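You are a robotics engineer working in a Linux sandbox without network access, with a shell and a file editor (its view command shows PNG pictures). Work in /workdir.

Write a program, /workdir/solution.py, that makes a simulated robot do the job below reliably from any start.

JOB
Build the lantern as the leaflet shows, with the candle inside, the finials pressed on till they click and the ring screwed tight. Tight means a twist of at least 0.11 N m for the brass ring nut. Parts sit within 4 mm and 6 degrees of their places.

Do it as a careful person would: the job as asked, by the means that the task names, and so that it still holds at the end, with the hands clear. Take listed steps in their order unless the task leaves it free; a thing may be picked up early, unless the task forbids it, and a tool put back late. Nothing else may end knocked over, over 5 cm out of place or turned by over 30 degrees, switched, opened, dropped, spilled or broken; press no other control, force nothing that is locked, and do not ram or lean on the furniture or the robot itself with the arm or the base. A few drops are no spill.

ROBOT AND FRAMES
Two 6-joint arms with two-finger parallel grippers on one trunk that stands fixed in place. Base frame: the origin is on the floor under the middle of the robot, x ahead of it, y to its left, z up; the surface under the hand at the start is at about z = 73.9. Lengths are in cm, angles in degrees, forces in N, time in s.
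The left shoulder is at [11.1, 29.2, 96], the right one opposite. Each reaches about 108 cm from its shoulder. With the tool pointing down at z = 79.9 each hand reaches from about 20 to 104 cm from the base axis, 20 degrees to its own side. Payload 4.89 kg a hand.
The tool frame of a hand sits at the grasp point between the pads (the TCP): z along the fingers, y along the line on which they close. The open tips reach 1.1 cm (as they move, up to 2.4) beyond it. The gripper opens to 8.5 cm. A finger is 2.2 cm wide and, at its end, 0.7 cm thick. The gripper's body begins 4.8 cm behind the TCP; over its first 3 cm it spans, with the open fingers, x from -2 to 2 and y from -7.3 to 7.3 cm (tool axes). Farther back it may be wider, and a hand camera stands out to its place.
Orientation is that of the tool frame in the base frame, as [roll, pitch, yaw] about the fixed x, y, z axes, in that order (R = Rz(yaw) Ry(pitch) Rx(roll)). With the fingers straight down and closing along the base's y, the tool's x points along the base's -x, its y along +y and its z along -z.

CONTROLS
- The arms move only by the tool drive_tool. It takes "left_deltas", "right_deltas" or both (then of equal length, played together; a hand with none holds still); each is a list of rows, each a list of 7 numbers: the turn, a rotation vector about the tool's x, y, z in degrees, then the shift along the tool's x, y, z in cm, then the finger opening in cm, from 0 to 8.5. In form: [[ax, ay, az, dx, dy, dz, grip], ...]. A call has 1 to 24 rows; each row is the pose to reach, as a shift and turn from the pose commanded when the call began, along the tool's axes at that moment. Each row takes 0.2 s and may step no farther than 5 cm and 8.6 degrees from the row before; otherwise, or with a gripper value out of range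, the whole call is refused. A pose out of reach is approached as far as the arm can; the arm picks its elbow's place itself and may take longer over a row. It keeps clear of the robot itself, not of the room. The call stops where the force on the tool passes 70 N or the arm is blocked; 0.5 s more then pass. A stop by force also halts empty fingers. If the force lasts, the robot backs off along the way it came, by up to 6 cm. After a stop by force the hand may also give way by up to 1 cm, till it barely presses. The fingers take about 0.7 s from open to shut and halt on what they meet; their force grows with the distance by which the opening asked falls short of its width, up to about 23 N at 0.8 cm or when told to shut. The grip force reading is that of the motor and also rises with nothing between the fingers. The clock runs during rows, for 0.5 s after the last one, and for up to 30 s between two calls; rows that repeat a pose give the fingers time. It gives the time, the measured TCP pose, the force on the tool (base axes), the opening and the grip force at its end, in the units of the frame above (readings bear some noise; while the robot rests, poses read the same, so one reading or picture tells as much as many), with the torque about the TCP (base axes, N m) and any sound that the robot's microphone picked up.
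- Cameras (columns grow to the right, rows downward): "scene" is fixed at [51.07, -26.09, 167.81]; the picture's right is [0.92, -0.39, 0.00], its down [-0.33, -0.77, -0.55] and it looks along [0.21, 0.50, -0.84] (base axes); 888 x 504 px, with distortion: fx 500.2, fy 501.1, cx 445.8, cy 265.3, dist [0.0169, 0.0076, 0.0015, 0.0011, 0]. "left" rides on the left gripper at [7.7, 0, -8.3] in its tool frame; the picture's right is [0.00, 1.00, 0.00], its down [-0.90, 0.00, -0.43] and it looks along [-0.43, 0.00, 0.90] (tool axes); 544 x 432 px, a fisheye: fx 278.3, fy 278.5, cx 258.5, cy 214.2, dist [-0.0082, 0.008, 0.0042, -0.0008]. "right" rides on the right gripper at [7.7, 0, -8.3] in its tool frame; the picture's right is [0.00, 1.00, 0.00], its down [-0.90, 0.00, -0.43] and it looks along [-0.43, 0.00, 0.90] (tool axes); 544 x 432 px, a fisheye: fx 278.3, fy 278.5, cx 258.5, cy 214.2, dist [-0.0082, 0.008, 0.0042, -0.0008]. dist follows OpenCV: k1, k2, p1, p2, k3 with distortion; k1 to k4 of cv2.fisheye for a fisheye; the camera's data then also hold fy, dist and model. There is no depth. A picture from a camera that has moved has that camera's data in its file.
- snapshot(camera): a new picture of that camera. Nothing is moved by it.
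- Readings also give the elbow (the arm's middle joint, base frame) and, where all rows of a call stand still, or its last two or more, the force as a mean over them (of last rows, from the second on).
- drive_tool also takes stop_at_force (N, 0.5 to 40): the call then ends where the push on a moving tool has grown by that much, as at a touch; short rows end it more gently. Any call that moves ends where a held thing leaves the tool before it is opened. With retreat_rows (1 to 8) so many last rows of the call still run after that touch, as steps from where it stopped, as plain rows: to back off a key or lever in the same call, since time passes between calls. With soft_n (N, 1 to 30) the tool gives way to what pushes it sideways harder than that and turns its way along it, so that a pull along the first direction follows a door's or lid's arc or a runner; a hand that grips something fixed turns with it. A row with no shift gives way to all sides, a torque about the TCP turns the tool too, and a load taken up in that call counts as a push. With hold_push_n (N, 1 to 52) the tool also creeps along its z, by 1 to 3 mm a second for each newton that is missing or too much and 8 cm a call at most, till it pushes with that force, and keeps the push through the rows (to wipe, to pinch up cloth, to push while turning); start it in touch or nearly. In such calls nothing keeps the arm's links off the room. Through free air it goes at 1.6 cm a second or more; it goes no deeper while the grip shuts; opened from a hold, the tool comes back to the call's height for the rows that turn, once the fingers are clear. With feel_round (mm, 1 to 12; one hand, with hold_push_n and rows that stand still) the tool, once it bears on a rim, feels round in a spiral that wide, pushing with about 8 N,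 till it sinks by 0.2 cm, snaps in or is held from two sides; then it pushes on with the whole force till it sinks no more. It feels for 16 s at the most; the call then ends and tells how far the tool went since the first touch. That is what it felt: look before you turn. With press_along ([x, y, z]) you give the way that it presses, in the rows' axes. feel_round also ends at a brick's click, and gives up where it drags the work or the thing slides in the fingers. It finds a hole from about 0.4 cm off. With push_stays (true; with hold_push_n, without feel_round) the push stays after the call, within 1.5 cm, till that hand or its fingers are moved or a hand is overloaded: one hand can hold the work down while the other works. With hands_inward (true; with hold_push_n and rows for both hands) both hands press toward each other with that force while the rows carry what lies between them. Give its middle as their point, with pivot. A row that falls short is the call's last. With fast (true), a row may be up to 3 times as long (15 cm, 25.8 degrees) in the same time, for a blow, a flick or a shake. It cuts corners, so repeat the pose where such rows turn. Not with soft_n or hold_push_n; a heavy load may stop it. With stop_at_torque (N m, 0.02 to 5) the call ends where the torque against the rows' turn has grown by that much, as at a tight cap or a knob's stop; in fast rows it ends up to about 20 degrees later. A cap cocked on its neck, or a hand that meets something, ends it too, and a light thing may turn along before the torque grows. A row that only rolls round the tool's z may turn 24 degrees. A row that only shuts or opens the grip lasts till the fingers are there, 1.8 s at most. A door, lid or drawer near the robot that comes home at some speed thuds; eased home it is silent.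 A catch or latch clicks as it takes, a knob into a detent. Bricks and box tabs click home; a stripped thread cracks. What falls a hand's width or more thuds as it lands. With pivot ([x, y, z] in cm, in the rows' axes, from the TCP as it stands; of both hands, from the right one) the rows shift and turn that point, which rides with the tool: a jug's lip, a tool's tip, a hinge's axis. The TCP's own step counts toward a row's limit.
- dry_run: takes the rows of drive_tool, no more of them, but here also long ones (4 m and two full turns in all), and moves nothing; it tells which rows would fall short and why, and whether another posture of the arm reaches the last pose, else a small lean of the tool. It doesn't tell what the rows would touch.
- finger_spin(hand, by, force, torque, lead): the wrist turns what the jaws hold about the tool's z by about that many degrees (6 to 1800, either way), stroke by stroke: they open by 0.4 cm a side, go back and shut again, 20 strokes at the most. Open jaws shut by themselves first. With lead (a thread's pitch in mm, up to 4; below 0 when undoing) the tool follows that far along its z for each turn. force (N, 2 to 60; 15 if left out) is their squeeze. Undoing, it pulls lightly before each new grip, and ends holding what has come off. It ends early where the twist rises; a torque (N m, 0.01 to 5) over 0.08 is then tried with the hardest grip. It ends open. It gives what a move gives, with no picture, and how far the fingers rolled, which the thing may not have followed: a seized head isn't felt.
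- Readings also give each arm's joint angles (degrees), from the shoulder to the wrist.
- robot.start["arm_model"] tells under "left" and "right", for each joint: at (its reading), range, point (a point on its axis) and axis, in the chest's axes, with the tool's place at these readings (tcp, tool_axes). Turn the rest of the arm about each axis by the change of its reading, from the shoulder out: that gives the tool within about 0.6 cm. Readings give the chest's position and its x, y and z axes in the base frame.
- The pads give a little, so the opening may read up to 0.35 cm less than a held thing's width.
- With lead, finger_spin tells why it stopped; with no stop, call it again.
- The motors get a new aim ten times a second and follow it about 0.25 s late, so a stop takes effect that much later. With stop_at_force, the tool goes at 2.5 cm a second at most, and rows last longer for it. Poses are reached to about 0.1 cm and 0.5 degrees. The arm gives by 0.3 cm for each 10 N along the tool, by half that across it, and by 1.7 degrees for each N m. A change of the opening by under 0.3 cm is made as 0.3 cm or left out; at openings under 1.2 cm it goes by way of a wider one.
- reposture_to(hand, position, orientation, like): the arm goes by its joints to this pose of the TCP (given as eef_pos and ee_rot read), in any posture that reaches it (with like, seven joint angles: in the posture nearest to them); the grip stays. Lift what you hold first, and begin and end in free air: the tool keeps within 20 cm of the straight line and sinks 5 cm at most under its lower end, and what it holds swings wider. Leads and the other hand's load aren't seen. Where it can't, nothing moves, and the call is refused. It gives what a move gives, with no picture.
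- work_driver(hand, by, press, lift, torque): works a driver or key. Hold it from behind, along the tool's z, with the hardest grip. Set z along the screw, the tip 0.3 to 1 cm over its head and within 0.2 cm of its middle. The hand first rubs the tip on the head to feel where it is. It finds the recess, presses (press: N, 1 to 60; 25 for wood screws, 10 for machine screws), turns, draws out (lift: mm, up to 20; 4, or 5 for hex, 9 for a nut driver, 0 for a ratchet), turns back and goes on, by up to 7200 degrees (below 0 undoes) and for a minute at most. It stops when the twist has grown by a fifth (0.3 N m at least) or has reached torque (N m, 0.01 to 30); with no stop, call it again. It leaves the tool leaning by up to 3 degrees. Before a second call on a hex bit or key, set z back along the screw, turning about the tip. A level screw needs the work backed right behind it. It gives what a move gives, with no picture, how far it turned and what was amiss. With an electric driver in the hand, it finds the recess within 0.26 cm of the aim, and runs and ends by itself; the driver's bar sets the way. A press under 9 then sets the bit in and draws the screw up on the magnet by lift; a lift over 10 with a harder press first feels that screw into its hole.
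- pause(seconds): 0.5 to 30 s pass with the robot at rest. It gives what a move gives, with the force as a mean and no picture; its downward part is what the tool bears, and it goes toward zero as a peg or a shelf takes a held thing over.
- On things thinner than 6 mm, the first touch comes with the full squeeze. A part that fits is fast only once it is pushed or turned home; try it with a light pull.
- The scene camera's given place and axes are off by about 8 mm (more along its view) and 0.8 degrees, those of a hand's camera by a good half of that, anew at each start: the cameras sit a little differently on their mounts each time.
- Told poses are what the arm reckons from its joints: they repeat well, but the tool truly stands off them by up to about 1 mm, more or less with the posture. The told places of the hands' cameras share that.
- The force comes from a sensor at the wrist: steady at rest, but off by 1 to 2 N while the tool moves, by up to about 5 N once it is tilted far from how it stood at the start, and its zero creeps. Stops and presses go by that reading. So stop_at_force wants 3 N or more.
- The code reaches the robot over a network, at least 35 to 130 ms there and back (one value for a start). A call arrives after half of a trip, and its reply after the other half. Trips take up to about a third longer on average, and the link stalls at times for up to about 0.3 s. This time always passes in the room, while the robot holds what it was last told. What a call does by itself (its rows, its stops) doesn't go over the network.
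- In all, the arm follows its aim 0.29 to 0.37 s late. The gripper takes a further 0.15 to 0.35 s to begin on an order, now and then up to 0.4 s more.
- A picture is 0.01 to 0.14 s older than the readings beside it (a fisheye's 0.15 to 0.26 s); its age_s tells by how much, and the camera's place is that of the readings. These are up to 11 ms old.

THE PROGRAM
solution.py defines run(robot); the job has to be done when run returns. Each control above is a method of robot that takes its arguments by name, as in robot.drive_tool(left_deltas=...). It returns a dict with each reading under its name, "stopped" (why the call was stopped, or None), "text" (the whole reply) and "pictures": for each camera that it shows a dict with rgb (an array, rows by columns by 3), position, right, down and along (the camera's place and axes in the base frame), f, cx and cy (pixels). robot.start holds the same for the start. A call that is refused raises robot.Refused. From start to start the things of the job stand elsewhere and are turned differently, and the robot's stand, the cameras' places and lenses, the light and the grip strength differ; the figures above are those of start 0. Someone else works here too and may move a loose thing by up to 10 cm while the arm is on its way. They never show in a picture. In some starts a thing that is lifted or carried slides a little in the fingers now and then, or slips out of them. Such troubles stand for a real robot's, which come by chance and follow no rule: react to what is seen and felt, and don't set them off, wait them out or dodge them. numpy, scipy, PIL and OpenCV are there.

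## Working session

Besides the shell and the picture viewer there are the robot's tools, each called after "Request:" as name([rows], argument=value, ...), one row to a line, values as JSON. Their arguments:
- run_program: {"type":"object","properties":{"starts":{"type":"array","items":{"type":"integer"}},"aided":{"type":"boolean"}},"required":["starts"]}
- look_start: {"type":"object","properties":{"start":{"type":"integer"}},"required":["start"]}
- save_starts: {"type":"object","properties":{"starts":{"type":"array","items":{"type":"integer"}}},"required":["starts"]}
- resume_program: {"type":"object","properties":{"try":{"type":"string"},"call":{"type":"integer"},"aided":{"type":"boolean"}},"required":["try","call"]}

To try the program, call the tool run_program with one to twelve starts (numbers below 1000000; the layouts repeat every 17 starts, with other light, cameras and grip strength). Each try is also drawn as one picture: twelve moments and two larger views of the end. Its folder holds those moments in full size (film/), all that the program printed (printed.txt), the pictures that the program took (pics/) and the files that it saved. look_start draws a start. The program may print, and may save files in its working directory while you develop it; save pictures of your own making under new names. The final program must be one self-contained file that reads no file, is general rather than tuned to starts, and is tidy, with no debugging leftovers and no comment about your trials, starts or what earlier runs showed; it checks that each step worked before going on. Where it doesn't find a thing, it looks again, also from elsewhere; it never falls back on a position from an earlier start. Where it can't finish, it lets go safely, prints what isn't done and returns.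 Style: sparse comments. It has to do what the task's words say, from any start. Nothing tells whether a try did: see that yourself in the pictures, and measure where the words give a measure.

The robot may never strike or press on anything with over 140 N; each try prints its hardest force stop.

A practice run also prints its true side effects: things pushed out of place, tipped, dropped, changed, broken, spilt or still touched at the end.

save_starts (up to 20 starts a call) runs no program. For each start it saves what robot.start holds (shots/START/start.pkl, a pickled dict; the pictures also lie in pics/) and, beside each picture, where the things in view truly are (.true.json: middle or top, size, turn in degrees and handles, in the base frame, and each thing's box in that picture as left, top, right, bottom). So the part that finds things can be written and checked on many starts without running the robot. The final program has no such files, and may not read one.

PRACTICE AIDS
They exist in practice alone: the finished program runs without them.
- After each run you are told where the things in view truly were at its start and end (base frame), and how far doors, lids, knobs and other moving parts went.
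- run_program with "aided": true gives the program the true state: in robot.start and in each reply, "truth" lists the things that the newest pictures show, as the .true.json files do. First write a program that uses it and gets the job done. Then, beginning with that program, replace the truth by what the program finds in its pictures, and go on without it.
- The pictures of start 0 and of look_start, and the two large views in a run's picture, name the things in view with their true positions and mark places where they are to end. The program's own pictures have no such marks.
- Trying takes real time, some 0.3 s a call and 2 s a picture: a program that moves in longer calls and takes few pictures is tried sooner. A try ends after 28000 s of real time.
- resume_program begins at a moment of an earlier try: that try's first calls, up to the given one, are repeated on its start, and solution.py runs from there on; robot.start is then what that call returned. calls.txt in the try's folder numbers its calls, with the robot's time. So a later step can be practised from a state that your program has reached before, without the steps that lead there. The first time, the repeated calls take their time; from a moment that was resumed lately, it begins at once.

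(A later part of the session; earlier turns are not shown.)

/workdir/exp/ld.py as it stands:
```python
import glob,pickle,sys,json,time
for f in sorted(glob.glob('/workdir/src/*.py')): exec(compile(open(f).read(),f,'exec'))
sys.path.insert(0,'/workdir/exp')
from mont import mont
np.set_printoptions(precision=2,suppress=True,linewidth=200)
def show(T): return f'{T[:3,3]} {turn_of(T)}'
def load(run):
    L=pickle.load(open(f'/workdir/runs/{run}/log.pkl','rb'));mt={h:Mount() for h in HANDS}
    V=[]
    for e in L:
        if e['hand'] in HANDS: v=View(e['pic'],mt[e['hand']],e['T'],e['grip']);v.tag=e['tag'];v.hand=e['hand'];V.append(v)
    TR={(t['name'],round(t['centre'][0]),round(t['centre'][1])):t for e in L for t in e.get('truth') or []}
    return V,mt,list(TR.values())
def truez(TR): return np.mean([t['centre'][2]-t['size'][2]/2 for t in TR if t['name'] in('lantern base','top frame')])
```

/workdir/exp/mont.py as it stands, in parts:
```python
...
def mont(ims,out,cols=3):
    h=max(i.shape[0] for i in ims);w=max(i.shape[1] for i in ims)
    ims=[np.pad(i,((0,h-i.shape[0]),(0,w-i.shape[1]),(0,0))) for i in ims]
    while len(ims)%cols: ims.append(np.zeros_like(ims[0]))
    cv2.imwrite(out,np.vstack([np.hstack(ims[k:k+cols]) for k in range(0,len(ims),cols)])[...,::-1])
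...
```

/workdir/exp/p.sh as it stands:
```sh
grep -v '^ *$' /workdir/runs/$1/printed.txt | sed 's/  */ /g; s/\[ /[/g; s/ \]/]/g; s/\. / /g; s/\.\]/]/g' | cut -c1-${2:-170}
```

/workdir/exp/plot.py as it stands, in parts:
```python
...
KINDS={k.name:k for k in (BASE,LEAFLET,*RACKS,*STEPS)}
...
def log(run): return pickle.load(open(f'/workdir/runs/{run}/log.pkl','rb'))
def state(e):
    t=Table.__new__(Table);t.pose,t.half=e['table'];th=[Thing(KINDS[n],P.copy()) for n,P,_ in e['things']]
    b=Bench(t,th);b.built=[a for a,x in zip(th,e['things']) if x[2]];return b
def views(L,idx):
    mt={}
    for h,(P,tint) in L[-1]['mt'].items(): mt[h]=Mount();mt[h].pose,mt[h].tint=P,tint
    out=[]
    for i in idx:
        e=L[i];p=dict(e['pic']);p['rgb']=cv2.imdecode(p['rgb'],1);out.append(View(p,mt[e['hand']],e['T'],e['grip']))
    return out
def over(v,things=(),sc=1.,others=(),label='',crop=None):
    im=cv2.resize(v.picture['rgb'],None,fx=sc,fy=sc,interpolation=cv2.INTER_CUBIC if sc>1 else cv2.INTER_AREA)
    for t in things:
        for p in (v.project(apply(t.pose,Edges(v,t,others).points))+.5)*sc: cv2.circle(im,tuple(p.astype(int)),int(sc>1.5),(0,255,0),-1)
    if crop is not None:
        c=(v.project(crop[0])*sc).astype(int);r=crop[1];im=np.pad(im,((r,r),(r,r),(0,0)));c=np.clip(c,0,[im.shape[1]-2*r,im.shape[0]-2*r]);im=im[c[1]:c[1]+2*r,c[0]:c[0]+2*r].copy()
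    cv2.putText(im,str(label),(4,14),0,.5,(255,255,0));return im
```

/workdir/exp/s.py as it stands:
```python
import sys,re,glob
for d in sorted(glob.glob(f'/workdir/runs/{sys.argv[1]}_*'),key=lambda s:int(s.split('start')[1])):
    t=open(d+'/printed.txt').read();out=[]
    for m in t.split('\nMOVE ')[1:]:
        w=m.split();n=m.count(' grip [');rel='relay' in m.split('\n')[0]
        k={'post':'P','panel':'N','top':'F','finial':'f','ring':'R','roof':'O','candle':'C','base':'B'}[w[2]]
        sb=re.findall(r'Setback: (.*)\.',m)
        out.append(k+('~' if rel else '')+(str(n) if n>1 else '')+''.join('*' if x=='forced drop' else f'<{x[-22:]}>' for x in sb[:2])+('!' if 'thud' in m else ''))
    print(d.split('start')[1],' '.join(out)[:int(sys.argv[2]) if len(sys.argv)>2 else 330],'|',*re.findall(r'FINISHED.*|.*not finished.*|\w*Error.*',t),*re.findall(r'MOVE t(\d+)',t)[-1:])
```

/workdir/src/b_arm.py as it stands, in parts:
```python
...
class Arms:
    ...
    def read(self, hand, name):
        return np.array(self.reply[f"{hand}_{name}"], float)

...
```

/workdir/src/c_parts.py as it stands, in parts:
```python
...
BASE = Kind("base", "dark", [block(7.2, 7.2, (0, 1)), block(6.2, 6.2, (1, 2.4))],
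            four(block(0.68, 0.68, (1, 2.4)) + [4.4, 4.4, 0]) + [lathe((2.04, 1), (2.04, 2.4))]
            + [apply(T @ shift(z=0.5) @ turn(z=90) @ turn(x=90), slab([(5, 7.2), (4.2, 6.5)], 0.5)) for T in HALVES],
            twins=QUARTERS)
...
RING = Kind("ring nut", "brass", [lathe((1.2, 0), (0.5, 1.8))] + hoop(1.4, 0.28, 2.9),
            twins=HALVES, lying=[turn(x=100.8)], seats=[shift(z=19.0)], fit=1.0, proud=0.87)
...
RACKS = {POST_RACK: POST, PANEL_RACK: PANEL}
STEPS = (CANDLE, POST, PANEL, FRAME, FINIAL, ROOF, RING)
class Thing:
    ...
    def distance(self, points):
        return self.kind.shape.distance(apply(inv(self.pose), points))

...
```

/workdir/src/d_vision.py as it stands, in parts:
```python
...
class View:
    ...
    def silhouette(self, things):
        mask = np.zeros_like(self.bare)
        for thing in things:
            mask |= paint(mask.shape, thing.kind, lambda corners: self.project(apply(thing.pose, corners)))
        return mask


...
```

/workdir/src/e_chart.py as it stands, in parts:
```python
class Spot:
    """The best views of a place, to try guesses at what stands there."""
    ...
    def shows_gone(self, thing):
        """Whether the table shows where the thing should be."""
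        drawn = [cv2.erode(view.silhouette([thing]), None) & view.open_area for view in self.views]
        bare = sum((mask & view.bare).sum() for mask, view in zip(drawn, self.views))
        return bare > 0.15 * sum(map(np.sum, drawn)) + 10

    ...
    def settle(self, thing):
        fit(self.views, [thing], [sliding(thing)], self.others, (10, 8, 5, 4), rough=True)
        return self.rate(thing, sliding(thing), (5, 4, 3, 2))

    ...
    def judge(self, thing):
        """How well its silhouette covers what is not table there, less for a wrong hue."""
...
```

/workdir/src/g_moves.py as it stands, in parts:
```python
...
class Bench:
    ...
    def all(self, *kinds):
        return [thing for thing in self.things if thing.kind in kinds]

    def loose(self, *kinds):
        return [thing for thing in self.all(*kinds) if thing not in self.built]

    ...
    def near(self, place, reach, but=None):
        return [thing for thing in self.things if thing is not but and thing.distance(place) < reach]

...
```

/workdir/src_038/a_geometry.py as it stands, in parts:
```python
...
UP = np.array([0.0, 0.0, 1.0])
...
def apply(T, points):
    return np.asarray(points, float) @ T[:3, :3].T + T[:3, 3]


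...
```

Request:
run_program(starts=[102,103,104,105,106,107,108,109,110,111])

```text
start 102: the program ran to its end; ended at 1039 s after 455 calls; force stops 0; side effects: none; picture: runs/039_start102/film.png
truly, at the start (base frame, cm): lantern base middle [85.6, 26.1, 74.8], turned -173.0 degrees; grooved post middle [81.6, 58.8, 81.3], turned -79.0 degrees; lantern panel middle [89.0, 12.5, 79.7], turned 15.0 degrees; grooved post middle [82.7, 53.3, 81.3], turned 101.0 degrees; lantern panel middle [90.1, 8.1, 79.7], turned 15.0 degrees; grooved post middle [83.7, 47.8, 81.3], turned 11.0 degrees; lantern panel middle [91.3, 3.6, 79.7], turned 15.0 degrees; grooved post middle [84.8, 42.3, 81.3], turned -169.0 degrees; lantern panel middle [92.4, -0.8, 79.7], turned 15.0 degrees; battery candle middle [70.1, 14.1, 76.4], turned -36.0 degrees; top frame middle [74.2, 1.7, 74.1], turned 113.0 degrees; lantern roof middle [79.9, -15.1, 76.6], turned -82.0 degrees; pointed finial middle [70.2, 38.0, 74.4], turned 72.0 degrees; pointed finial middle [63.5, 46.0, 74.4], turned -179.0 degrees; pointed finial middle [74.8, 42.6, 74.4], turned -132.0 degrees; pointed finial middle [68.6, 57.2, 74.4], turned 92.0 degrees
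truly, at the end (base frame, cm): lantern base middle [71.1, 19.9, 74.8], turned -39.0 degrees; grooved post middle [64.9, 19.3, 81.9], turned -40.0 degrees; lantern panel middle [74.6, 17.1, 81.5], turned 51.0 degrees; grooved post middle [77.4, 20.5, 81.9], turned 142.0 degrees; lantern panel middle [74.0, 23.3, 81.5], turned 141.0 degrees; lantern panel middle [68.4, 16.5, 81.5], turned 141.0 degrees; grooved post middle [71.8, 13.7, 81.9], turned 51.0 degrees; lantern panel middle [67.8, 22.7, 81.5], turned 51.0 degrees; battery candle middle [71.1, 19.8, 77.4], turned 9.0 degrees; top frame middle [71.1, 19.9, 87.7], turned 51.0 degrees; lantern roof middle [71.1, 19.9, 90.4], turned -38.0 degrees; pointed finial middle [77.4, 20.5, 89.5], turned 57.0 degrees; pointed finial middle [64.9, 19.3, 89.5], turned -139.0 degrees; pointed finial middle [71.8, 13.7, 89.5], turned -137.0 degrees; pointed finial middle [70.5, 26.1, 89.5], turned 70.0 degrees; brass ring nut middle [71.1, 19.9, 94.7], turned -79.0 degrees

start 103: the program ran to its end; ended at 985 s after 428 calls; force stops 0; side effects: none; picture: runs/039_start103/film.png
truly, at the start (base frame, cm): lantern base middle [77.5, -45.3, 74.3], turned -127.0 degrees; grooved post middle [99.1, -17.8, 80.8], turned -127.0 degrees; lantern panel middle [68.7, -53.7, 79.2], turned -36.0 degrees; grooved post middle [95.8, -22.2, 80.8], turned 53.0 degrees; lantern panel middle [66.0, -57.5, 79.2], turned -36.0 degrees; grooved post middle [92.4, -26.7, 80.8], turned -37.0 degrees; lantern panel middle [63.3, -61.2, 79.2], turned -36.0 degrees; grooved post middle [89.0, -31.2, 80.8], turned 143.0 degrees; lantern panel middle [60.6, -64.9, 79.2], turned -36.0 degrees; battery candle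 middle [99.3, -2.0, 75.9], turned 102.0 degrees; top frame middle [50.1, -49.0, 73.6], turned -53.0 degrees; lantern roof middle [42.9, -69.8, 76.2], turned 164.0 degrees; pointed finial middle [66.8, -39.5, 74.0], turned -133.0 degrees; pointed finial middle [88.5, -15.5, 74.0], turned 135.0 degrees; pointed finial middle [82.0, -27.1, 74.0], turned 96.0 degrees; pointed finial middle [92.3, -37.5, 74.0], turned -128.0 degrees
truly, at the end (base frame, cm): lantern base middle [65.4, -85.5, 74.3], turned -15.0 degrees; grooved post middle [60.0, -88.7, 81.4], turned -16.0 degrees; lantern panel middle [66.6, -81.3, 81.0], turned 164.0 degrees; grooved post middle [62.3, -80.1, 81.4], turned -105.0 degrees; lantern panel middle [69.7, -86.7, 81.0], turned 75.0 degrees; lantern panel middle [64.3, -89.8, 81.0], turned 165.0 degrees; grooved post middle [70.8, -82.4, 81.4], turned 165.0 degrees; lantern panel middle [61.1, -84.3, 81.0], turned 74.0 degrees; battery candle middle [65.3, -85.5, 76.9], turned -90.0 degrees; top frame middle [65.4, -85.5, 87.2], turned -105.0 degrees; lantern roof middle [65.4, -85.5, 90.0], turned 75.0 degrees; pointed finial middle [62.3, -80.1, 89.1], turned -96.0 degrees; pointed finial middle [70.8, -82.4, 89.1], turned 97.0 degrees; pointed finial middle [68.5, -90.9, 89.1], turned 176.0 degrees; pointed finial middle [60.0, -88.7, 89.1], turned 10.0 degrees; brass ring nut middle [65.4, -85.5, 94.3], turned 64.0 degrees

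start 104: the program ran to its end; ended at 935 s after 432 calls; force stops 0; side effects: none; picture: runs/039_start104/film.png
truly, at the start (base frame, cm): lantern base middle [79.9, -3.0, 74.9], turned 14.0 degrees; grooved post middle [82.4, 32.5, 81.4], turned -72.0 degrees; lantern panel middle [86.5, -29.4, 79.8], turned -26.0 degrees; grooved post middle [84.2, 27.2, 81.4], turned 108.0 degrees; lantern panel middle [84.5, -33.5, 79.8], turned -26.0 degrees; grooved post middle [85.9, 21.8, 81.4], turned 18.0 degrees; lantern panel middle [82.5, -37.7, 79.8], turned -26.0 degrees; grooved post middle [87.7, 16.5, 81.4], turned -162.0 degrees; lantern panel middle [80.5, -41.8, 79.8], turned -26.0 degrees; battery candle middle [59.0, -18.4, 76.6], turned 170.0 degrees; top frame middle [68.5, -25.0, 74.2], turned 168.0 degrees; lantern roof middle [61.6, -39.8, 76.8], turned 104.0 degrees; pointed finial middle [72.3, 11.5, 74.6], turned -97.0 degrees; pointed finial middle [60.6, -2.1, 74.6], turned 112.0 degrees; pointed finial middle [100.1, 34.9, 74.6], turned 148.0 degrees; pointed finial middle [90.8, 8.0, 74.6], turned -3.0 degrees
truly, at the end (base frame, cm): lantern base middle [79.9, -3.0, 74.9], turned 14.0 degrees; grooved post middle [85.3, -6.2, 82.1], turned 103.0 degrees; lantern panel middle [84.3, -1.9, 81.6], turned 104.0 degrees; grooved post middle [74.6, 0.2, 82.1], turned -76.0 degrees; lantern panel middle [78.9, 1.3, 81.6], turned 14.0 degrees; grooved post middle [76.7, -8.4, 82.0], turned 13.0 degrees; lantern panel middle [75.6, -4.1, 81.6], turned -75.0 degrees; grooved post middle [83.2, 2.3, 82.0], turned -166.0 degrees; lantern panel middle [81.1, -7.3, 81.6], turned 15.0 degrees; battery candle middle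 [79.9, -3.0, 77.6], turned -33.0 degrees; top frame middle [80.0, -3.0, 87.9], turned -166.0 degrees; lantern roof middle [79.9, -2.9, 90.6], turned 16.0 degrees; pointed finial middle [83.2, 2.3, 89.7], turned 126.0 degrees; pointed finial middle [85.3, -6.2, 89.7], turned -127.0 degrees; pointed finial middle [74.6, 0.2, 89.7], turned 149.0 degrees; pointed finial middle [76.7, -8.4, 89.7], turned -178.0 degrees

start 105: the program ran to its end; ended at 1015 s after 470 calls; force stops 0; side effects: none; picture: runs/039_start105/film.png
truly, at the start (base frame, cm): lantern base middle [88.0, 6.3, 76.1], turned 83.0 degrees; grooved post middle [89.2, 48.1, 82.6], turned -97.0 degrees; lantern panel middle [92.1, -12.5, 81.0], turned -3.0 degrees; grooved post middle [88.5, 42.6, 82.6], turned 83.0 degrees; lantern panel middle [91.9, -17.1, 81.0], turned -3.0 degrees; grooved post middle [87.9, 37.0, 82.6], turned -7.0 degrees; lantern panel middle [91.7, -21.7, 81.0], turned -3.0 degrees; grooved post middle [87.2, 31.5, 82.6], turned 173.0 degrees; lantern panel middle [91.5, -26.3, 81.0], turned -3.0 degrees; battery candle middle [74.0, 19.6, 77.7], turned 51.0 degrees; top frame middle [74.8, -14.6, 75.4], turned -158.0 degrees; lantern roof middle [75.6, -36.0, 78.0], turned -92.0 degrees; pointed finial middle [78.9, 35.7, 75.7], turned -48.0 degrees; pointed finial middle [74.3, 39.0, 75.7], turned -111.0 degrees; pointed finial middle [84.8, 23.0, 75.7], turned 137.0 degrees; brass ring nut middle [71.2, -0.7, 75.6], turned -25.0 degrees
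truly, at the end (base frame, cm): lantern base middle [70.3, 13.1, 76.1], turned -179.0 degrees; grooved post middle [65.8, 17.5, 83.2], turned -89.0 degrees; lantern panel middle [74.7, 13.2, 82.8], turned 90.0 degrees; grooved post middle [65.9, 8.7, 83.2], turned -1.0 degrees; lantern panel middle [70.2, 17.6, 82.8], turned 0.0 degrees; grooved post middle [74.8, 8.8, 83.2], turned 91.0 degrees; lantern panel middle [70.4, 8.7, 82.8], turned -179.0 degrees; grooved post middle [74.6, 17.6, 83.2], turned -179.0 degrees; lantern panel middle [65.8, 13.2, 82.8], turned -89.0 degrees; battery candle middle [70.2, 13.2, 78.7], turned 4.0 degrees; top frame middle [70.3, 13.2, 89.0], turned 1.0 degrees; lantern roof middle [70.2, 13.2, 91.8], turned -88.0 degrees; pointed finial middle [74.8, 8.8, 90.9], turned 49.0 degrees; pointed finial middle [74.6, 17.6, 90.9], turned 72.0 degrees; pointed finial middle [65.8, 17.5, 90.9], turned 68.0 degrees; pointed finial middle [65.9, 8.7, 90.9], turned -173.0 degrees

start 106: the program ran to its end; ended at 1008 s after 444 calls; force stops 0; side effects: none; picture: runs/039_start106/film.png
truly, at the start (base frame, cm): lantern base middle [80.1, 9.6, 76.1], turned -135.0 degrees; grooved post middle [90.0, 41.6, 82.6], turned -101.0 degrees; lantern panel middle [86.1, -12.6, 81.0], turned -1.0 degrees; grooved post middle [89.0, 36.1, 82.6], turned 79.0 degrees; lantern panel middle [86.1, -17.2, 81.0], turned -1.0 degrees; grooved post middle [87.9, 30.6, 82.6], turned -11.0 degrees; lantern panel middle [86.0, -21.8, 81.0], turned -1.0 degrees; grooved post middle [86.9, 25.1, 82.6], turned 169.0 degrees; lantern panel middle [86.0, -26.4, 81.0], turned -1.0 degrees; battery candle middle [98.8, 33.7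, 77.7], turned 133.0 degrees; top frame middle [71.3, -8.8, 75.4], turned 176.0 degrees; lantern roof middle [69.1, -28.4, 77.9], turned 71.0 degrees; pointed finial middle [74.0, 50.4, 75.7], turned 119.0 degrees; pointed finial middle [67.2, 54.3, 75.7], turned -82.0 degrees; pointed finial middle [77.4, 39.4, 75.7], turned 39.0 degrees; pointed finial middle [72.2, 26.8, 75.7], turned 137.0 degrees
truly, at the end (base frame, cm): lantern base middle [69.6, 9.4, 76.1], turned 87.0 degrees; grooved post middle [74.3, 13.6, 83.2], turned 177.0 degrees; lantern panel middle [74.0, 9.3, 82.8], turned -93.0 degrees; grooved post middle [73.7, 4.8, 83.2], turned 87.0 degrees; lantern panel middle [69.9, 13.8, 82.8], turned 177.0 degrees; grooved post middle [65.4, 14.1, 83.2], turned -93.0 degrees; lantern panel middle [69.4, 5.1, 82.8], turned 176.0 degrees; grooved post middle [65.0, 5.3, 83.2], turned -4.0 degrees; lantern panel middle [65.2, 9.7, 82.8], turned 87.0 degrees; battery candle middle [69.7, 9.4, 78.7], turned -17.0 degrees; top frame middle [69.6, 9.4, 89.0], turned -3.0 degrees; lantern roof middle [69.6, 9.4, 91.7], turned 178.0 degrees; pointed finial middle [65.0, 5.3, 90.8], turned -176.0 degrees; pointed finial middle [74.3, 13.6, 90.8], turned 61.0 degrees; pointed finial middle [65.4, 14.1, 90.8], turned 71.0 degrees; pointed finial middle [73.7, 4.8, 90.8], turned -148.0 degrees

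start 107: the program ran to its end; ended at 966 s after 431 calls; force stops 0; side effects: none; picture: runs/039_start107/film.png
truly, at the start (base frame, cm): lantern base middle [90.3, 11.9, 75.3], turned -91.0 degrees; grooved post middle [94.6, 47.5, 81.8], turned -107.0 degrees; lantern panel middle [93.4, -11.4, 80.2], turned 6.0 degrees; grooved post middle [93.0, 42.2, 81.8], turned 73.0 degrees; lantern panel middle [93.8, -16.0, 80.2], turned 6.0 degrees; grooved post middle [91.4, 36.8, 81.8], turned -17.0 degrees; lantern panel middle [94.3, -20.5, 80.2], turned 6.0 degrees; grooved post middle [89.8, 31.4, 81.8], turned 163.0 degrees; lantern panel middle [94.7, -25.1, 80.2], turned 6.0 degrees; battery candle middle [86.3, 0.0, 76.9], turned 166.0 degrees; top frame middle [72.5, 2.2, 74.6], turned 21.0 degrees; lantern roof middle [80.6, -21.6, 77.1], turned 13.0 degrees; pointed finial middle [72.2, 14.9, 74.9], turned 148.0 degrees; pointed finial middle [75.3, 44.1, 74.9], turned 22.0 degrees; pointed finial middle [83.6, 40.7, 74.9], turned 25.0 degrees; pointed finial middle [81.5, 22.6, 74.9], turned 137.0 degrees
truly, at the end (base frame, cm): lantern base middle [75.1, -16.1, 75.3], turned -180.0 degrees; grooved post middle [79.5, -11.6, 82.4], turned -180.0 degrees; lantern panel middle [70.7, -16.0, 82.0], turned -90.0 degrees; grooved post middle [70.7, -20.5, 82.4], turned -1.0 degrees; lantern panel middle [75.1, -20.5, 82.0], turned 0.0 degrees; grooved post middle [70.7, -11.6, 82.4], turned -90.0 degrees; lantern panel middle [75.1, -11.6, 82.0], turned 0.0 degrees; grooved post middle [79.5, -20.5, 82.4], turned 89.0 degrees; lantern panel middle [79.5, -16.1, 82.0], turned -90.0 degrees; battery candle middle [75.1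, -16.0, 77.9], turned -90.0 degrees; top frame middle [75.1, -16.0, 88.2], turned 0.0 degrees; lantern roof middle [75.2, -16.0, 90.9], turned 1.0 degrees; pointed finial middle [79.5, -20.5, 90.0], turned -125.0 degrees; pointed finial middle [70.7, -20.5, 90.1], turned 92.0 degrees; pointed finial middle [70.7, -11.6, 90.1], turned 99.0 degrees; pointed finial middle [79.5, -11.6, 90.0], turned 112.0 degrees

start 108: the program ran to its end; ended at 991 s after 443 calls; force stops 0; side effects: none; picture: runs/039_start108/film.png
truly, at the start (base frame, cm): lantern base middle [82.4, 22.1, 75.2], turned -85.0 degrees; grooved post middle [83.3, 52.3, 81.7], turned -74.0 degrees; lantern panel middle [90.9, -6.3, 80.1], turned 9.0 degrees; grooved post middle [84.9, 46.9, 81.7], turned 106.0 degrees; lantern panel middle [91.6, -10.8, 80.1], turned 9.0 degrees; grooved post middle [86.4, 41.5, 81.7], turned 16.0 degrees; lantern panel middle [92.2, -15.4, 80.1], turned 9.0 degrees; grooved post middle [88.0, 36.2, 81.7], turned -164.0 degrees; lantern panel middle [92.9, -19.9, 80.1], turned 9.0 degrees; battery candle middle [72.4, 37.8, 76.8], turned 177.0 degrees; top frame middle [83.6, 3.7, 74.5], turned 10.0 degrees; lantern roof middle [91.9, -29.8, 77.0], turned -58.0 degrees; pointed finial middle [90.7, 61.4, 74.8], turned -119.0 degrees; pointed finial middle [64.7, 55.7, 74.8], turned -170.0 degrees; pointed finial middle [72.6, 31.9, 74.8], turned -169.0 degrees; pointed finial middle [74.2, 4.4, 74.8], turned -16.0 degrees
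truly, at the end (base frame, cm): lantern base middle [77.9, -6.7, 75.2], turned -171.0 degrees; grooved post middle [72.9, -2.9, 82.3], turned -80.0 degrees; lantern panel middle [73.5, -7.3, 81.9], turned 97.0 degrees; lantern panel middle [77.3, -2.3, 81.9], turned 8.0 degrees; grooved post middle [82.9, -10.4, 82.3], turned 98.0 degrees; lantern panel middle [78.5, -11.0, 81.9], turned 8.0 degrees; grooved post middle [74.1, -11.6, 82.3], turned 8.0 degrees; lantern panel middle [82.3, -6.0, 81.9], turned 97.0 degrees; battery candle middle [78.0, -6.6, 77.8], turned 101.0 degrees; top frame middle [77.8, -6.6, 88.1], turned 7.0 degrees; lantern roof middle [77.8, -6.6, 90.8], turned 7.0 degrees; pointed finial middle [81.6, -1.6, 90.0], turned 122.0 degrees; pointed finial middle [72.9, -2.9, 90.0], turned -169.0 degrees; pointed finial middle [82.9, -10.4, 90.0], turned -116.0 degrees; pointed finial middle [74.1, -11.6, 90.0], turned -133.0 degrees; brass ring nut middle [77.8, -6.6, 95.1], turned 125.0 degrees

start 109: the program ran to its end; ended at 1531 s after 699 calls; force stops 0; side effects: none; picture: runs/039_start109/film.png
truly, at the start (base frame, cm): lantern base middle [87.7, 10.1, 74.8], turned -82.0 degrees; grooved post middle [90.5, 42.7, 81.3], turned -91.0 degrees; lantern panel middle [87.2, -14.3, 79.7], turned -15.0 degrees; grooved post middle [90.4, 37.1, 81.3], turned 89.0 degrees; lantern panel middle [86.0, -18.7, 79.7], turned -15.0 degrees; grooved post middle [90.3, 31.5, 81.3], turned -1.0 degrees; lantern panel middle [84.8, -23.2, 79.7], turned -15.0 degrees; grooved post middle [90.1, 25.9, 81.3], turned 179.0 degrees; lantern panel middle [83.7, -27.6, 79.7], turned -15.0 degrees; battery candle middle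 [74.0, 18.7, 76.4], turned -162.0 degrees; top frame middle [69.0, -12.9, 74.1], turned -24.0 degrees; lantern roof middle [73.4, -28.9, 76.7], turned 160.0 degrees; pointed finial middle [89.7, 52.0, 74.5], turned 117.0 degrees; pointed finial middle [105.6, 32.6, 74.5], turned -29.0 degrees; pointed finial middle [83.0, 32.1, 74.5], turned 130.0 degrees; pointed finial middle [67.3, 8.2, 74.5], turned 77.0 degrees
truly, at the end (base frame, cm): lantern base middle [77.1, 0.0, 74.8], turned 156.0 degrees; grooved post middle [71.2, -2.2, 81.9], turned -24.0 degrees; lantern panel middle [73.0, 1.8, 81.5], turned -115.0 degrees; grooved post middle [74.8, 5.8, 81.9], turned -115.0 degrees; lantern panel middle [75.2, -4.1, 81.5], turned -24.0 degrees; grooved post middle [79.3, -5.9, 81.9], turned 66.0 degrees; lantern panel middle [81.1, -1.9, 81.5], turned 65.0 degrees; grooved post middle [82.9, 2.1, 81.9], turned 157.0 degrees; lantern panel middle [78.9, 4.0, 81.5], turned -25.0 degrees; battery candle middle [77.1, -0.1, 77.4], turned -112.0 degrees; top frame middle [77.0, -0.1, 87.7], turned -24.0 degrees; lantern roof middle [76.9, -0.1, 90.5], turned 156.0 degrees; pointed finial middle [71.2, -2.2, 89.6], turned -166.0 degrees; pointed finial middle [74.8, 5.8, 89.6], turned 153.0 degrees; pointed finial middle [82.9, 2.1, 89.6], turned 136.0 degrees; pointed finial middle [79.3, -5.9, 89.6], turned -75.0 degrees

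start 110: the program ran to its end; ended at 1130 s after 496 calls; force stops 0; side effects: none; picture: runs/039_start110/film.png
truly, at the start (base frame, cm): lantern base middle [76.7, 6.0, 75.9], turned -67.0 degrees; grooved post middle [90.9, 38.8, 82.4], turned -96.0 degrees; lantern panel middle [87.5, -17.3, 80.8], turned -11.0 degrees; grooved post middle [90.3, 33.3, 82.4], turned 84.0 degrees; lantern panel middle [86.6, -21.8, 80.8], turned -11.0 degrees; grooved post middle [89.7, 27.7, 82.4], turned -6.0 degrees; lantern panel middle [85.7, -26.3, 80.8], turned -11.0 degrees; grooved post middle [89.2, 22.1, 82.4], turned 174.0 degrees; lantern panel middle [84.9, -30.8, 80.8], turned -11.0 degrees; battery candle middle [63.7, 21.6, 77.5], turned 60.0 degrees; top frame middle [73.6, -12.9, 75.2], turned 88.0 degrees; lantern roof middle [72.6, -34.7, 77.8], turned 69.0 degrees; pointed finial middle [64.1, 30.2, 75.6], turned 162.0 degrees; pointed finial middle [76.1, 29.3, 75.6], turned 16.0 degrees; pointed finial middle [76.7, 38.2, 75.6], turned 45.0 degrees; pointed finial middle [91.1, 6.2, 75.6], turned -62.0 degrees
truly, at the end (base frame, cm): lantern base middle [71.1, 4.9, 75.9], turned -3.0 degrees; grooved post middle [66.5, 0.7, 83.0], turned -3.0 degrees; lantern panel middle [75.5, 4.6, 82.6], turned -93.0 degrees; grooved post middle [75.3, 0.2, 83.0], turned 87.0 degrees; lantern panel middle [70.9, 0.4, 82.6], turned 177.0 degrees; lantern panel middle [66.6, 5.0, 82.6], turned 87.0 degrees; grooved post middle [66.9, 9.5, 83.0], turned -94.0 degrees; lantern panel middle [71.4, 9.3, 82.6], turned 177.0 degrees; battery candle middle [71.2, 4.8, 78.5], turned 88.0 degrees; top frame middle [71.1, 4.8, 88.8],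 turned -3.0 degrees; lantern roof middle [71.1, 4.8, 91.6], turned -92.0 degrees; pointed finial middle [75.7, 9.0, 90.7], turned 163.0 degrees; pointed finial middle [75.3, 0.2, 90.7], turned -172.0 degrees; pointed finial middle [66.9, 9.5, 90.7], turned -115.0 degrees; pointed finial middle [66.5, 0.7, 90.7], turned -172.0 degrees; brass ring nut middle [71.1, 4.8, 95.9], turned 94.0 degrees

start 111: the program ran to its end; ended at 1039 s after 467 calls; force stops 0; side effects: none; picture: runs/039_start111/film.png
truly, at the start (base frame, cm): lantern base middle [87.1, 0.4, 75.0], turned -96.0 degrees; grooved post middle [96.8, 31.8, 81.5], turned -107.0 degrees; lantern panel middle [88.8, -16.3, 79.9], turned -12.0 degrees; grooved post middle [95.2, 26.4, 81.5], turned 73.0 degrees; lantern panel middle [87.9, -20.8, 79.9], turned -12.0 degrees; grooved post middle [93.5, 21.1, 81.5], turned -17.0 degrees; lantern panel middle [86.9, -25.3, 79.9], turned -12.0 degrees; grooved post middle [91.9, 15.7, 81.5], turned 163.0 degrees; lantern panel middle [86.0, -29.8, 79.9], turned -12.0 degrees; battery candle middle [66.9, 9.5, 76.6], turned -1.0 degrees; top frame middle [67.2, -6.0, 74.3], turned 104.0 degrees; lantern roof middle [68.2, -25.6, 76.9], turned 128.0 degrees; pointed finial middle [81.1, 34.8, 74.6], turned 168.0 degrees; pointed finial middle [88.7, 45.8, 74.6], turned -93.0 degrees; pointed finial middle [91.6, 39.9, 74.6], turned -132.0 degrees; pointed finial middle [77.1, 10.4, 74.6], turned 110.0 degrees
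truly, at the end (base frame, cm): lantern base middle [75.0, -3.8, 75.0], turned 38.0 degrees; grooved post middle [68.8, -3.0, 82.1], turned -52.0 degrees; lantern panel middle [78.5, -1.0, 81.7], turned -52.0 degrees; grooved post middle [74.2, -10.0, 82.1], turned 38.0 degrees; grooved post middle [75.8, 2.4, 82.1], turned -142.0 degrees; grooved post middle [81.2, -4.6, 82.1], turned 128.0 degrees; lantern panel middle [71.5, -6.5, 81.7], turned 128.0 degrees; battery candle middle [75.0, -3.8, 77.6], turned -61.0 degrees; top frame middle [74.9, -3.8, 87.9], turned 128.0 degrees; lantern roof middle [74.9, -3.8, 90.7], turned 128.0 degrees; pointed finial middle [75.8, 2.4, 89.8], turned -149.0 degrees; pointed finial middle [68.8, -3.0, 89.8], turned 116.0 degrees; pointed finial middle [74.2, -10.0, 89.8], turned -168.0 degrees; pointed finial middle [81.2, -4.6, 89.8], turned 103.0 degrees; brass ring nut middle [74.9, -3.8, 95.0], turned 158.0 degrees
```

```bash
cd /workdir && python exp/s.py 039 400; cat exp/m.sh; ls runs/039_start111
```

```text
102 C~ B~ C P P5 P P N N N N F f f f f~ f O R~ R~ R | FINISHED [] 1035.8 799
103 B~ C<le is not where it was> C P P P P N N N N F f f f f~<gers missed the finial> f O R~ R | FINISHED [] 980.6 753
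104 C P P P P N N N N F f f~ f f~ f f~ f f O R~ R | FINISHED [] 930.9 714
105 C~ B~ C P P P P N3<e right arm fell short> N N N N F f f f f~ f O<ped out of the fingers> O R~ R | FINISHED [] 1012.1 778
106 B~ C P P P P N N N N F f f f f~ f O R~ R~ R | FINISHED [] 1000.5 777
107 O~ B~ C P P P P N N N N F f f f f~ f O R~ R | FINISHED [] 960.7 737
108 F~ B~ C P P P P N N N N F f f f~ f f~ f O R~ R | FINISHED [] 987.7 758
109 B~ C P P P P N N N N F f f~ f f f~ f f f~ f~ f O R~<ut is not where it was> R~<ut is not where it was> R~<ut is not where it was> R~<ut is not where it was> R~<ut is not where it was> R~<ut is not where it was> R~<ut is not where it was> R~<ut is not where it was> R~<ut is not where it was> R~<ut is not where it was> R~<ut is not where it was> R~<ut is not where it was> R~<ut is not where it was>  | FINISHED [] 1525.9 1300
110 B~ C P P P P N N N N F f f<s askew in the fingers> f~ f f~ f f~ f O<ped out of the fingers> R~ R | FINISHED [] 1122.3 895
111 F~ B~ C P P P P2 N N N N F f f f f O R~ R<ped out of the fingers> R | FINISHED [] 1035.0 787
# run, move number(s) (1-based), max lines
sh /workdir/exp/p.sh $1 ${4:-120} | awk -v n=" $2 " '/^MOVE/{c++} index(n," "c" ")' | grep -v " rate " | sed 's/at_forc/f/; s/ M-\?0\.[0-9]*//; s/d\[[-0-9.]* [-0-9.]* \([-0-9.]*\)\]/d\1/; s/ F\[.*\] w[0-9.]* *//; s/ STOP/!/; s/^ *c[0-9]* / ~/' | tr '\n' '|' | sed 's/| lantern/ L/g; s/| ~/ /g; s/| felt/ felt/g; s/| place/ place/g' | tr '|' '\n' | head -${3:-30}
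calls.txt
film
film.png
log.pkl
pics
printed.txt
solution.py
```

```bash
cd /workdir && python exp/s.py 039 1400 | grep '^109' | sed 's/<ut is not where it was>/!/g'; sh exp/m.sh 039_start109 "21 22 23" 30 | cut -c1-220; echo; sh exp/m.sh 039_start105 "8" 30 | cut -c1-260; grep -n "out of reach" -m5 runs/039_start105/calls.txt | cut -c1-300
```

```text
109 B~ C P P P P N N N N F f f~ f f f~ f f f~ f~ f O R~! R~! R~! R~! R~! R~! R~! R~! R~! R~! R~! R~! R~! R~! R~! R~! R~<e way for the left arm> R~ R~ R | FINISHED [] 1525.9 1300
MOVE t677.1 c307 finial left cost 8.2 lean 41/72 [67 -18 74]->[71 -2 89] 
 #67 place [0.34 -0.01 -0] 1.1 [0.6]
 #68 grip [-0.06 0.05 0.15][-1.7 0 0] [0.94] L [0.07 0.11 0] 0.0 0.93 0.75 f4! d0.94 z90.95 felt [0.12 0.05 -0.24]
 #69 seated True [0.93] [0.01 -0 0.05] 0.0
 #70 lantern [-0.06 -0.04 0.06] 0.1 0.87 0.81 f5! d0.51 z93.45 push_n15 d-0.08 z93.37 push_n26 d-0.1 z93.27snap
MOVE t718.1 c330 roof right cost 3.9 lean 0/0 [73 -29 77]->[77 -0 88] 
 #71 place [0.05 0 0] 0.2 [0.74]
 #72 grip [-0.06 -0 -0.1][-0.1 -1.5 0.1] [0.76] L [0.01 -0 -0.01] 0.2 0.91 0.74 f4! d0.3 z93.54
 #73 seated True [0.85] [-0 0.01 -0.12] 0.2
MOVE t748.5 c345 ring nut left cost 12.8 lean 36/65 [82 38 74]->[67 -18 75] relay
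 #74Setback: the ring nut is not where it was.
 ident ring nut [82 38.1 74.3] -0.2 0.79
SEARCHED 772.5 79 missing []

MOVE t254.5 c125 panel right cost 4.7 lean 8/8 [91 -26 81]->[75 13 77] 
 #33 place [0.12 -0.02 0.04] 0.1 [0.92]
 #34 grip [-0.05 0.04 0.04][0.3 -0.2 0.1] [0.89] L [0.03 0.09 -0.04] 0.2 0.92 0.43
Setback: the right arm fell short.
 #35 grip [0.02 -0.01 0.01][-0.2 -0.2 0.1] [0.8] L [-0.06 0.03 -0.02] 0.0 0.92 0.84 f4! d2.25 z87.98
 #36 grip [0.01 0.01 0.04][-0 0.1 -0] [0.83] L [-0.01 0.01 -0.01] 0.0 0.89 0.83 f4! d0.24 z86.00
SEARCHED 310.8 41 missing []
```

```bash
cd /workdir && cat > exp/t42.py <<'E'
exec(open('/workdir/exp/plot.py').read())
L=log('039_start109');ims=[]
idx=[i for i in range(74,len(L)) if L[i]['tag']=='pick']
for i in idx[:3]+idx[-6:-1]:
    v,=views(L,[i]);b=state(L[i]);r=b.all(RING)[0];c=r.centre
    ims.append(over(v,[r],2.5,label=i,crop=(c,130)))
    sp=Spot([v],c,b.near(c,15,r));m=sp.settle(r);print(i,len(sp.views),m,sp.shows_gone(r),r.centre-c,L[i]['grip'])
v,=views(L,[74]);b=state(L[74]);mont(ims,'v/b.png',4)
import cv2
a=cv2.imread('v/b.png');f=cv2.resize(over(v,b.all(RING),1.2)[...,::-1],None,fx=1,fy=1)
h=max(len(a),len(f));cv2.imwrite('v/a.png',np.hstack([np.pad(x,((0,h-len(x)),(0,0),(0,0))) for x in(a,f)]))
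E
python exp/t42.py; sed -n 128,140p runs/039_start105/calls.txt | cut -c1-250
```

```text
74 1 0.20902668318659354 False [-0.05  0.13 -0.  ] 4.46
79 1 0.1862782357441207 False [-0.06  0.08 -0.  ] 4.49
84 1 0.20958573970806973 False [-0.06  0.07 -0.  ] 4.49
156 1 0.22658588596941484 False [-0.07  0.09 -0.  ] 4.49
161 1 0.21550700010761029 False [-0.09  0.14 -0.  ] 4.49
166 1 0.5465759545381036 False [-0.05  0.11 -0.  ] 4.49
171 1 0.5773027515590836 False [0.11 0.03 0.  ] 4.39
172 1 0.5669675074181805 False [-0.   -0.03 -0.  ] 4.46
128 262.0 s snapshot
129 262.9 s drive_tool
130 265.6 s drive_tool
131 267.4 s drive_tool
132 269.4 s drive_tool
133 274.1 s drive_tool
134 274.2 s snapshot
135 275.4 s drive_tool
136 277.7 s drive_tool
137 282.3 s drive_tool
138 282.4 s snapshot
139 283.9 s drive_tool
140 286.0 s drive_tool
```

View /workdir/v/a.png

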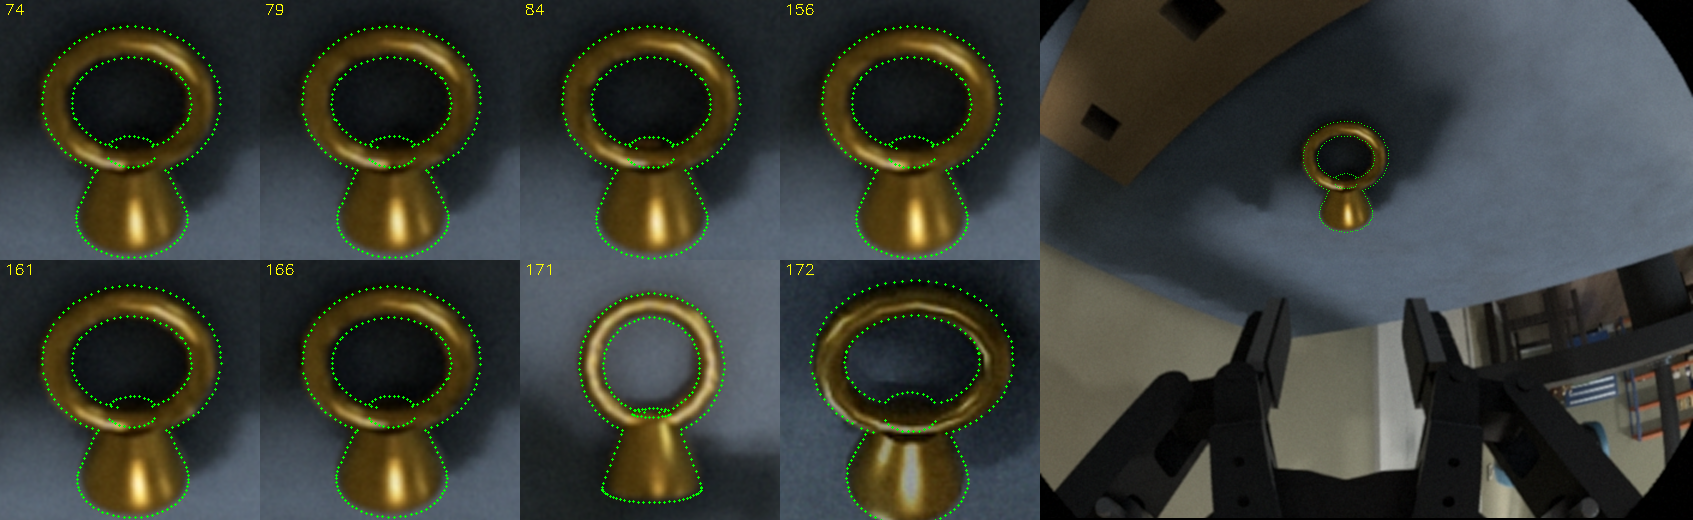

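```bash
cd /workdir && cat > exp/t43.py <<'E'
exec(open('/workdir/exp/plot.py').read())
from multiprocessing import Pool
def one(run):
    L=log(run);out=[]
    for i,e in enumerate(L):
        if e['tag']!='pick': continue
        v,=views(L,[i]);b=state(e);tip=apply(v.tool,[0,0,1.5])-5*UP
        p=min(b.loose(BASE,*STEPS),key=lambda t:t.distance(tip))
        if p.kind in RACKS.values(): continue
        sp=Spot([v],p.centre,b.near(p.centre,15,p));m=sp.settle(p)
        if not sp.views: out.append((run,i,p.kind.name,m,0,np.zeros(2)));continue
        d=cv2.erode(v.silhouette([p])&~v.bare&v.open_area,np.ones((2,2),np.uint8))>0;c=v.balanced[d]+.002
        out.append((run,i,p.kind.name,m,sp.judge(p),np.median(np.log(c[:,:2]/c[:,1:]),0) if d.any() else np.zeros(2)))
    return out
runs=[r.split('/')[1] for r in sorted(glob.glob(f'runs/{sys.argv[1]}_start*/log.pkl'))]
with Pool(2) as p: R=sum(p.map(one,runs),[])
for n in KINDS:
    r=sorted([x for x in R if x[2]==n],key=lambda x:x[3])
    if r:
        print(n,len(r),'merit',np.percentile([x[3] for x in r],[10,50]),'hue',np.percentile([x[5] for x in r],[5,50,95],axis=0).T.ravel());seen=set()
        for x in r:
            if x[0] not in seen and len(seen)<4: seen.add(x[0]);print('   ',x[0],x[1],round(x[3],2),round(x[4],2),x[5])
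E
timeout 570 python exp/t43.py '03[19]'
```

```text
base 19 merit [0.78 0.85] hue [0.89 0.95 0.98 0.67 0.76 0.81]
    031_start10 17 0 0.42 [0.89 0.67]
    039_start106 17 0.75 0.94 [0.92 0.67]
    039_start102 17 0.79 0.94 [0.98 0.77]
    039_start109 17 0.79 0.94 [0.96 0.78]
candle 24 merit [0.85 0.91] hue [0.34 0.37 0.42 0.51 0.64 0.71]
    039_start103 14 0 -0.16 [0. 0.]
    039_start105 18 0.84 0.96 [0.38 0.69]
    039_start104 16 0.84 0.74 [0.35 0.56]
    031_start14 26 0.86 0.95 [0.39 0.71]
top frame 28 merit [0.84 0.88] hue [0.82 0.87 1.05 0.6  0.66 0.86]
    031_start11 57 0.78 0.85 [0.94 0.78]
    031_start13 48 0.83 0.85 [0.83 0.64]
    039_start106 45 0.84 0.85 [0.82 0.59]
    039_start109 45 0.85 0.84 [1.06 0.83]
finial 117 merit [0.74 0.87] hue [0.52 0.58 0.64 0.9  1.01 1.2 ]
    039_start109 53 0 0.5 [0.63 1.12]
    031_start17 57 0.42 -0.38 [0.53 0.92]
    039_start102 56 0.7 0.46 [0.54 0.95]
    039_start111 64 0.71 0.93 [0.56 1.01]
roof 21 merit [0.74 0.8 ] hue [0.49 0.56 0.6  0.92 0.98 1.11]
    039_start106 70 0.7 0.96 [0.49 0.92]
    031_start12 69 0.72 0.97 [0.61 1.14]
    031_start9 77 0.74 0.97 [0.56 0.96]
    031_start14 75 0.77 0.97 [0.52 0.96]
ring nut 61 merit [0.2  0.54] hue [0.6  0.8  0.87 1.5  2.05 2.25]
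    039_start109 114 0.18 -0.52 [0.86 2.17]
    031_start10 72 0.5 0.51 [0.87 2.25]
    031_start11 81 0.5 0.63 [0.83 2.16]
    039_start105 81 0.5 0.67 [0.78 1.98]
```

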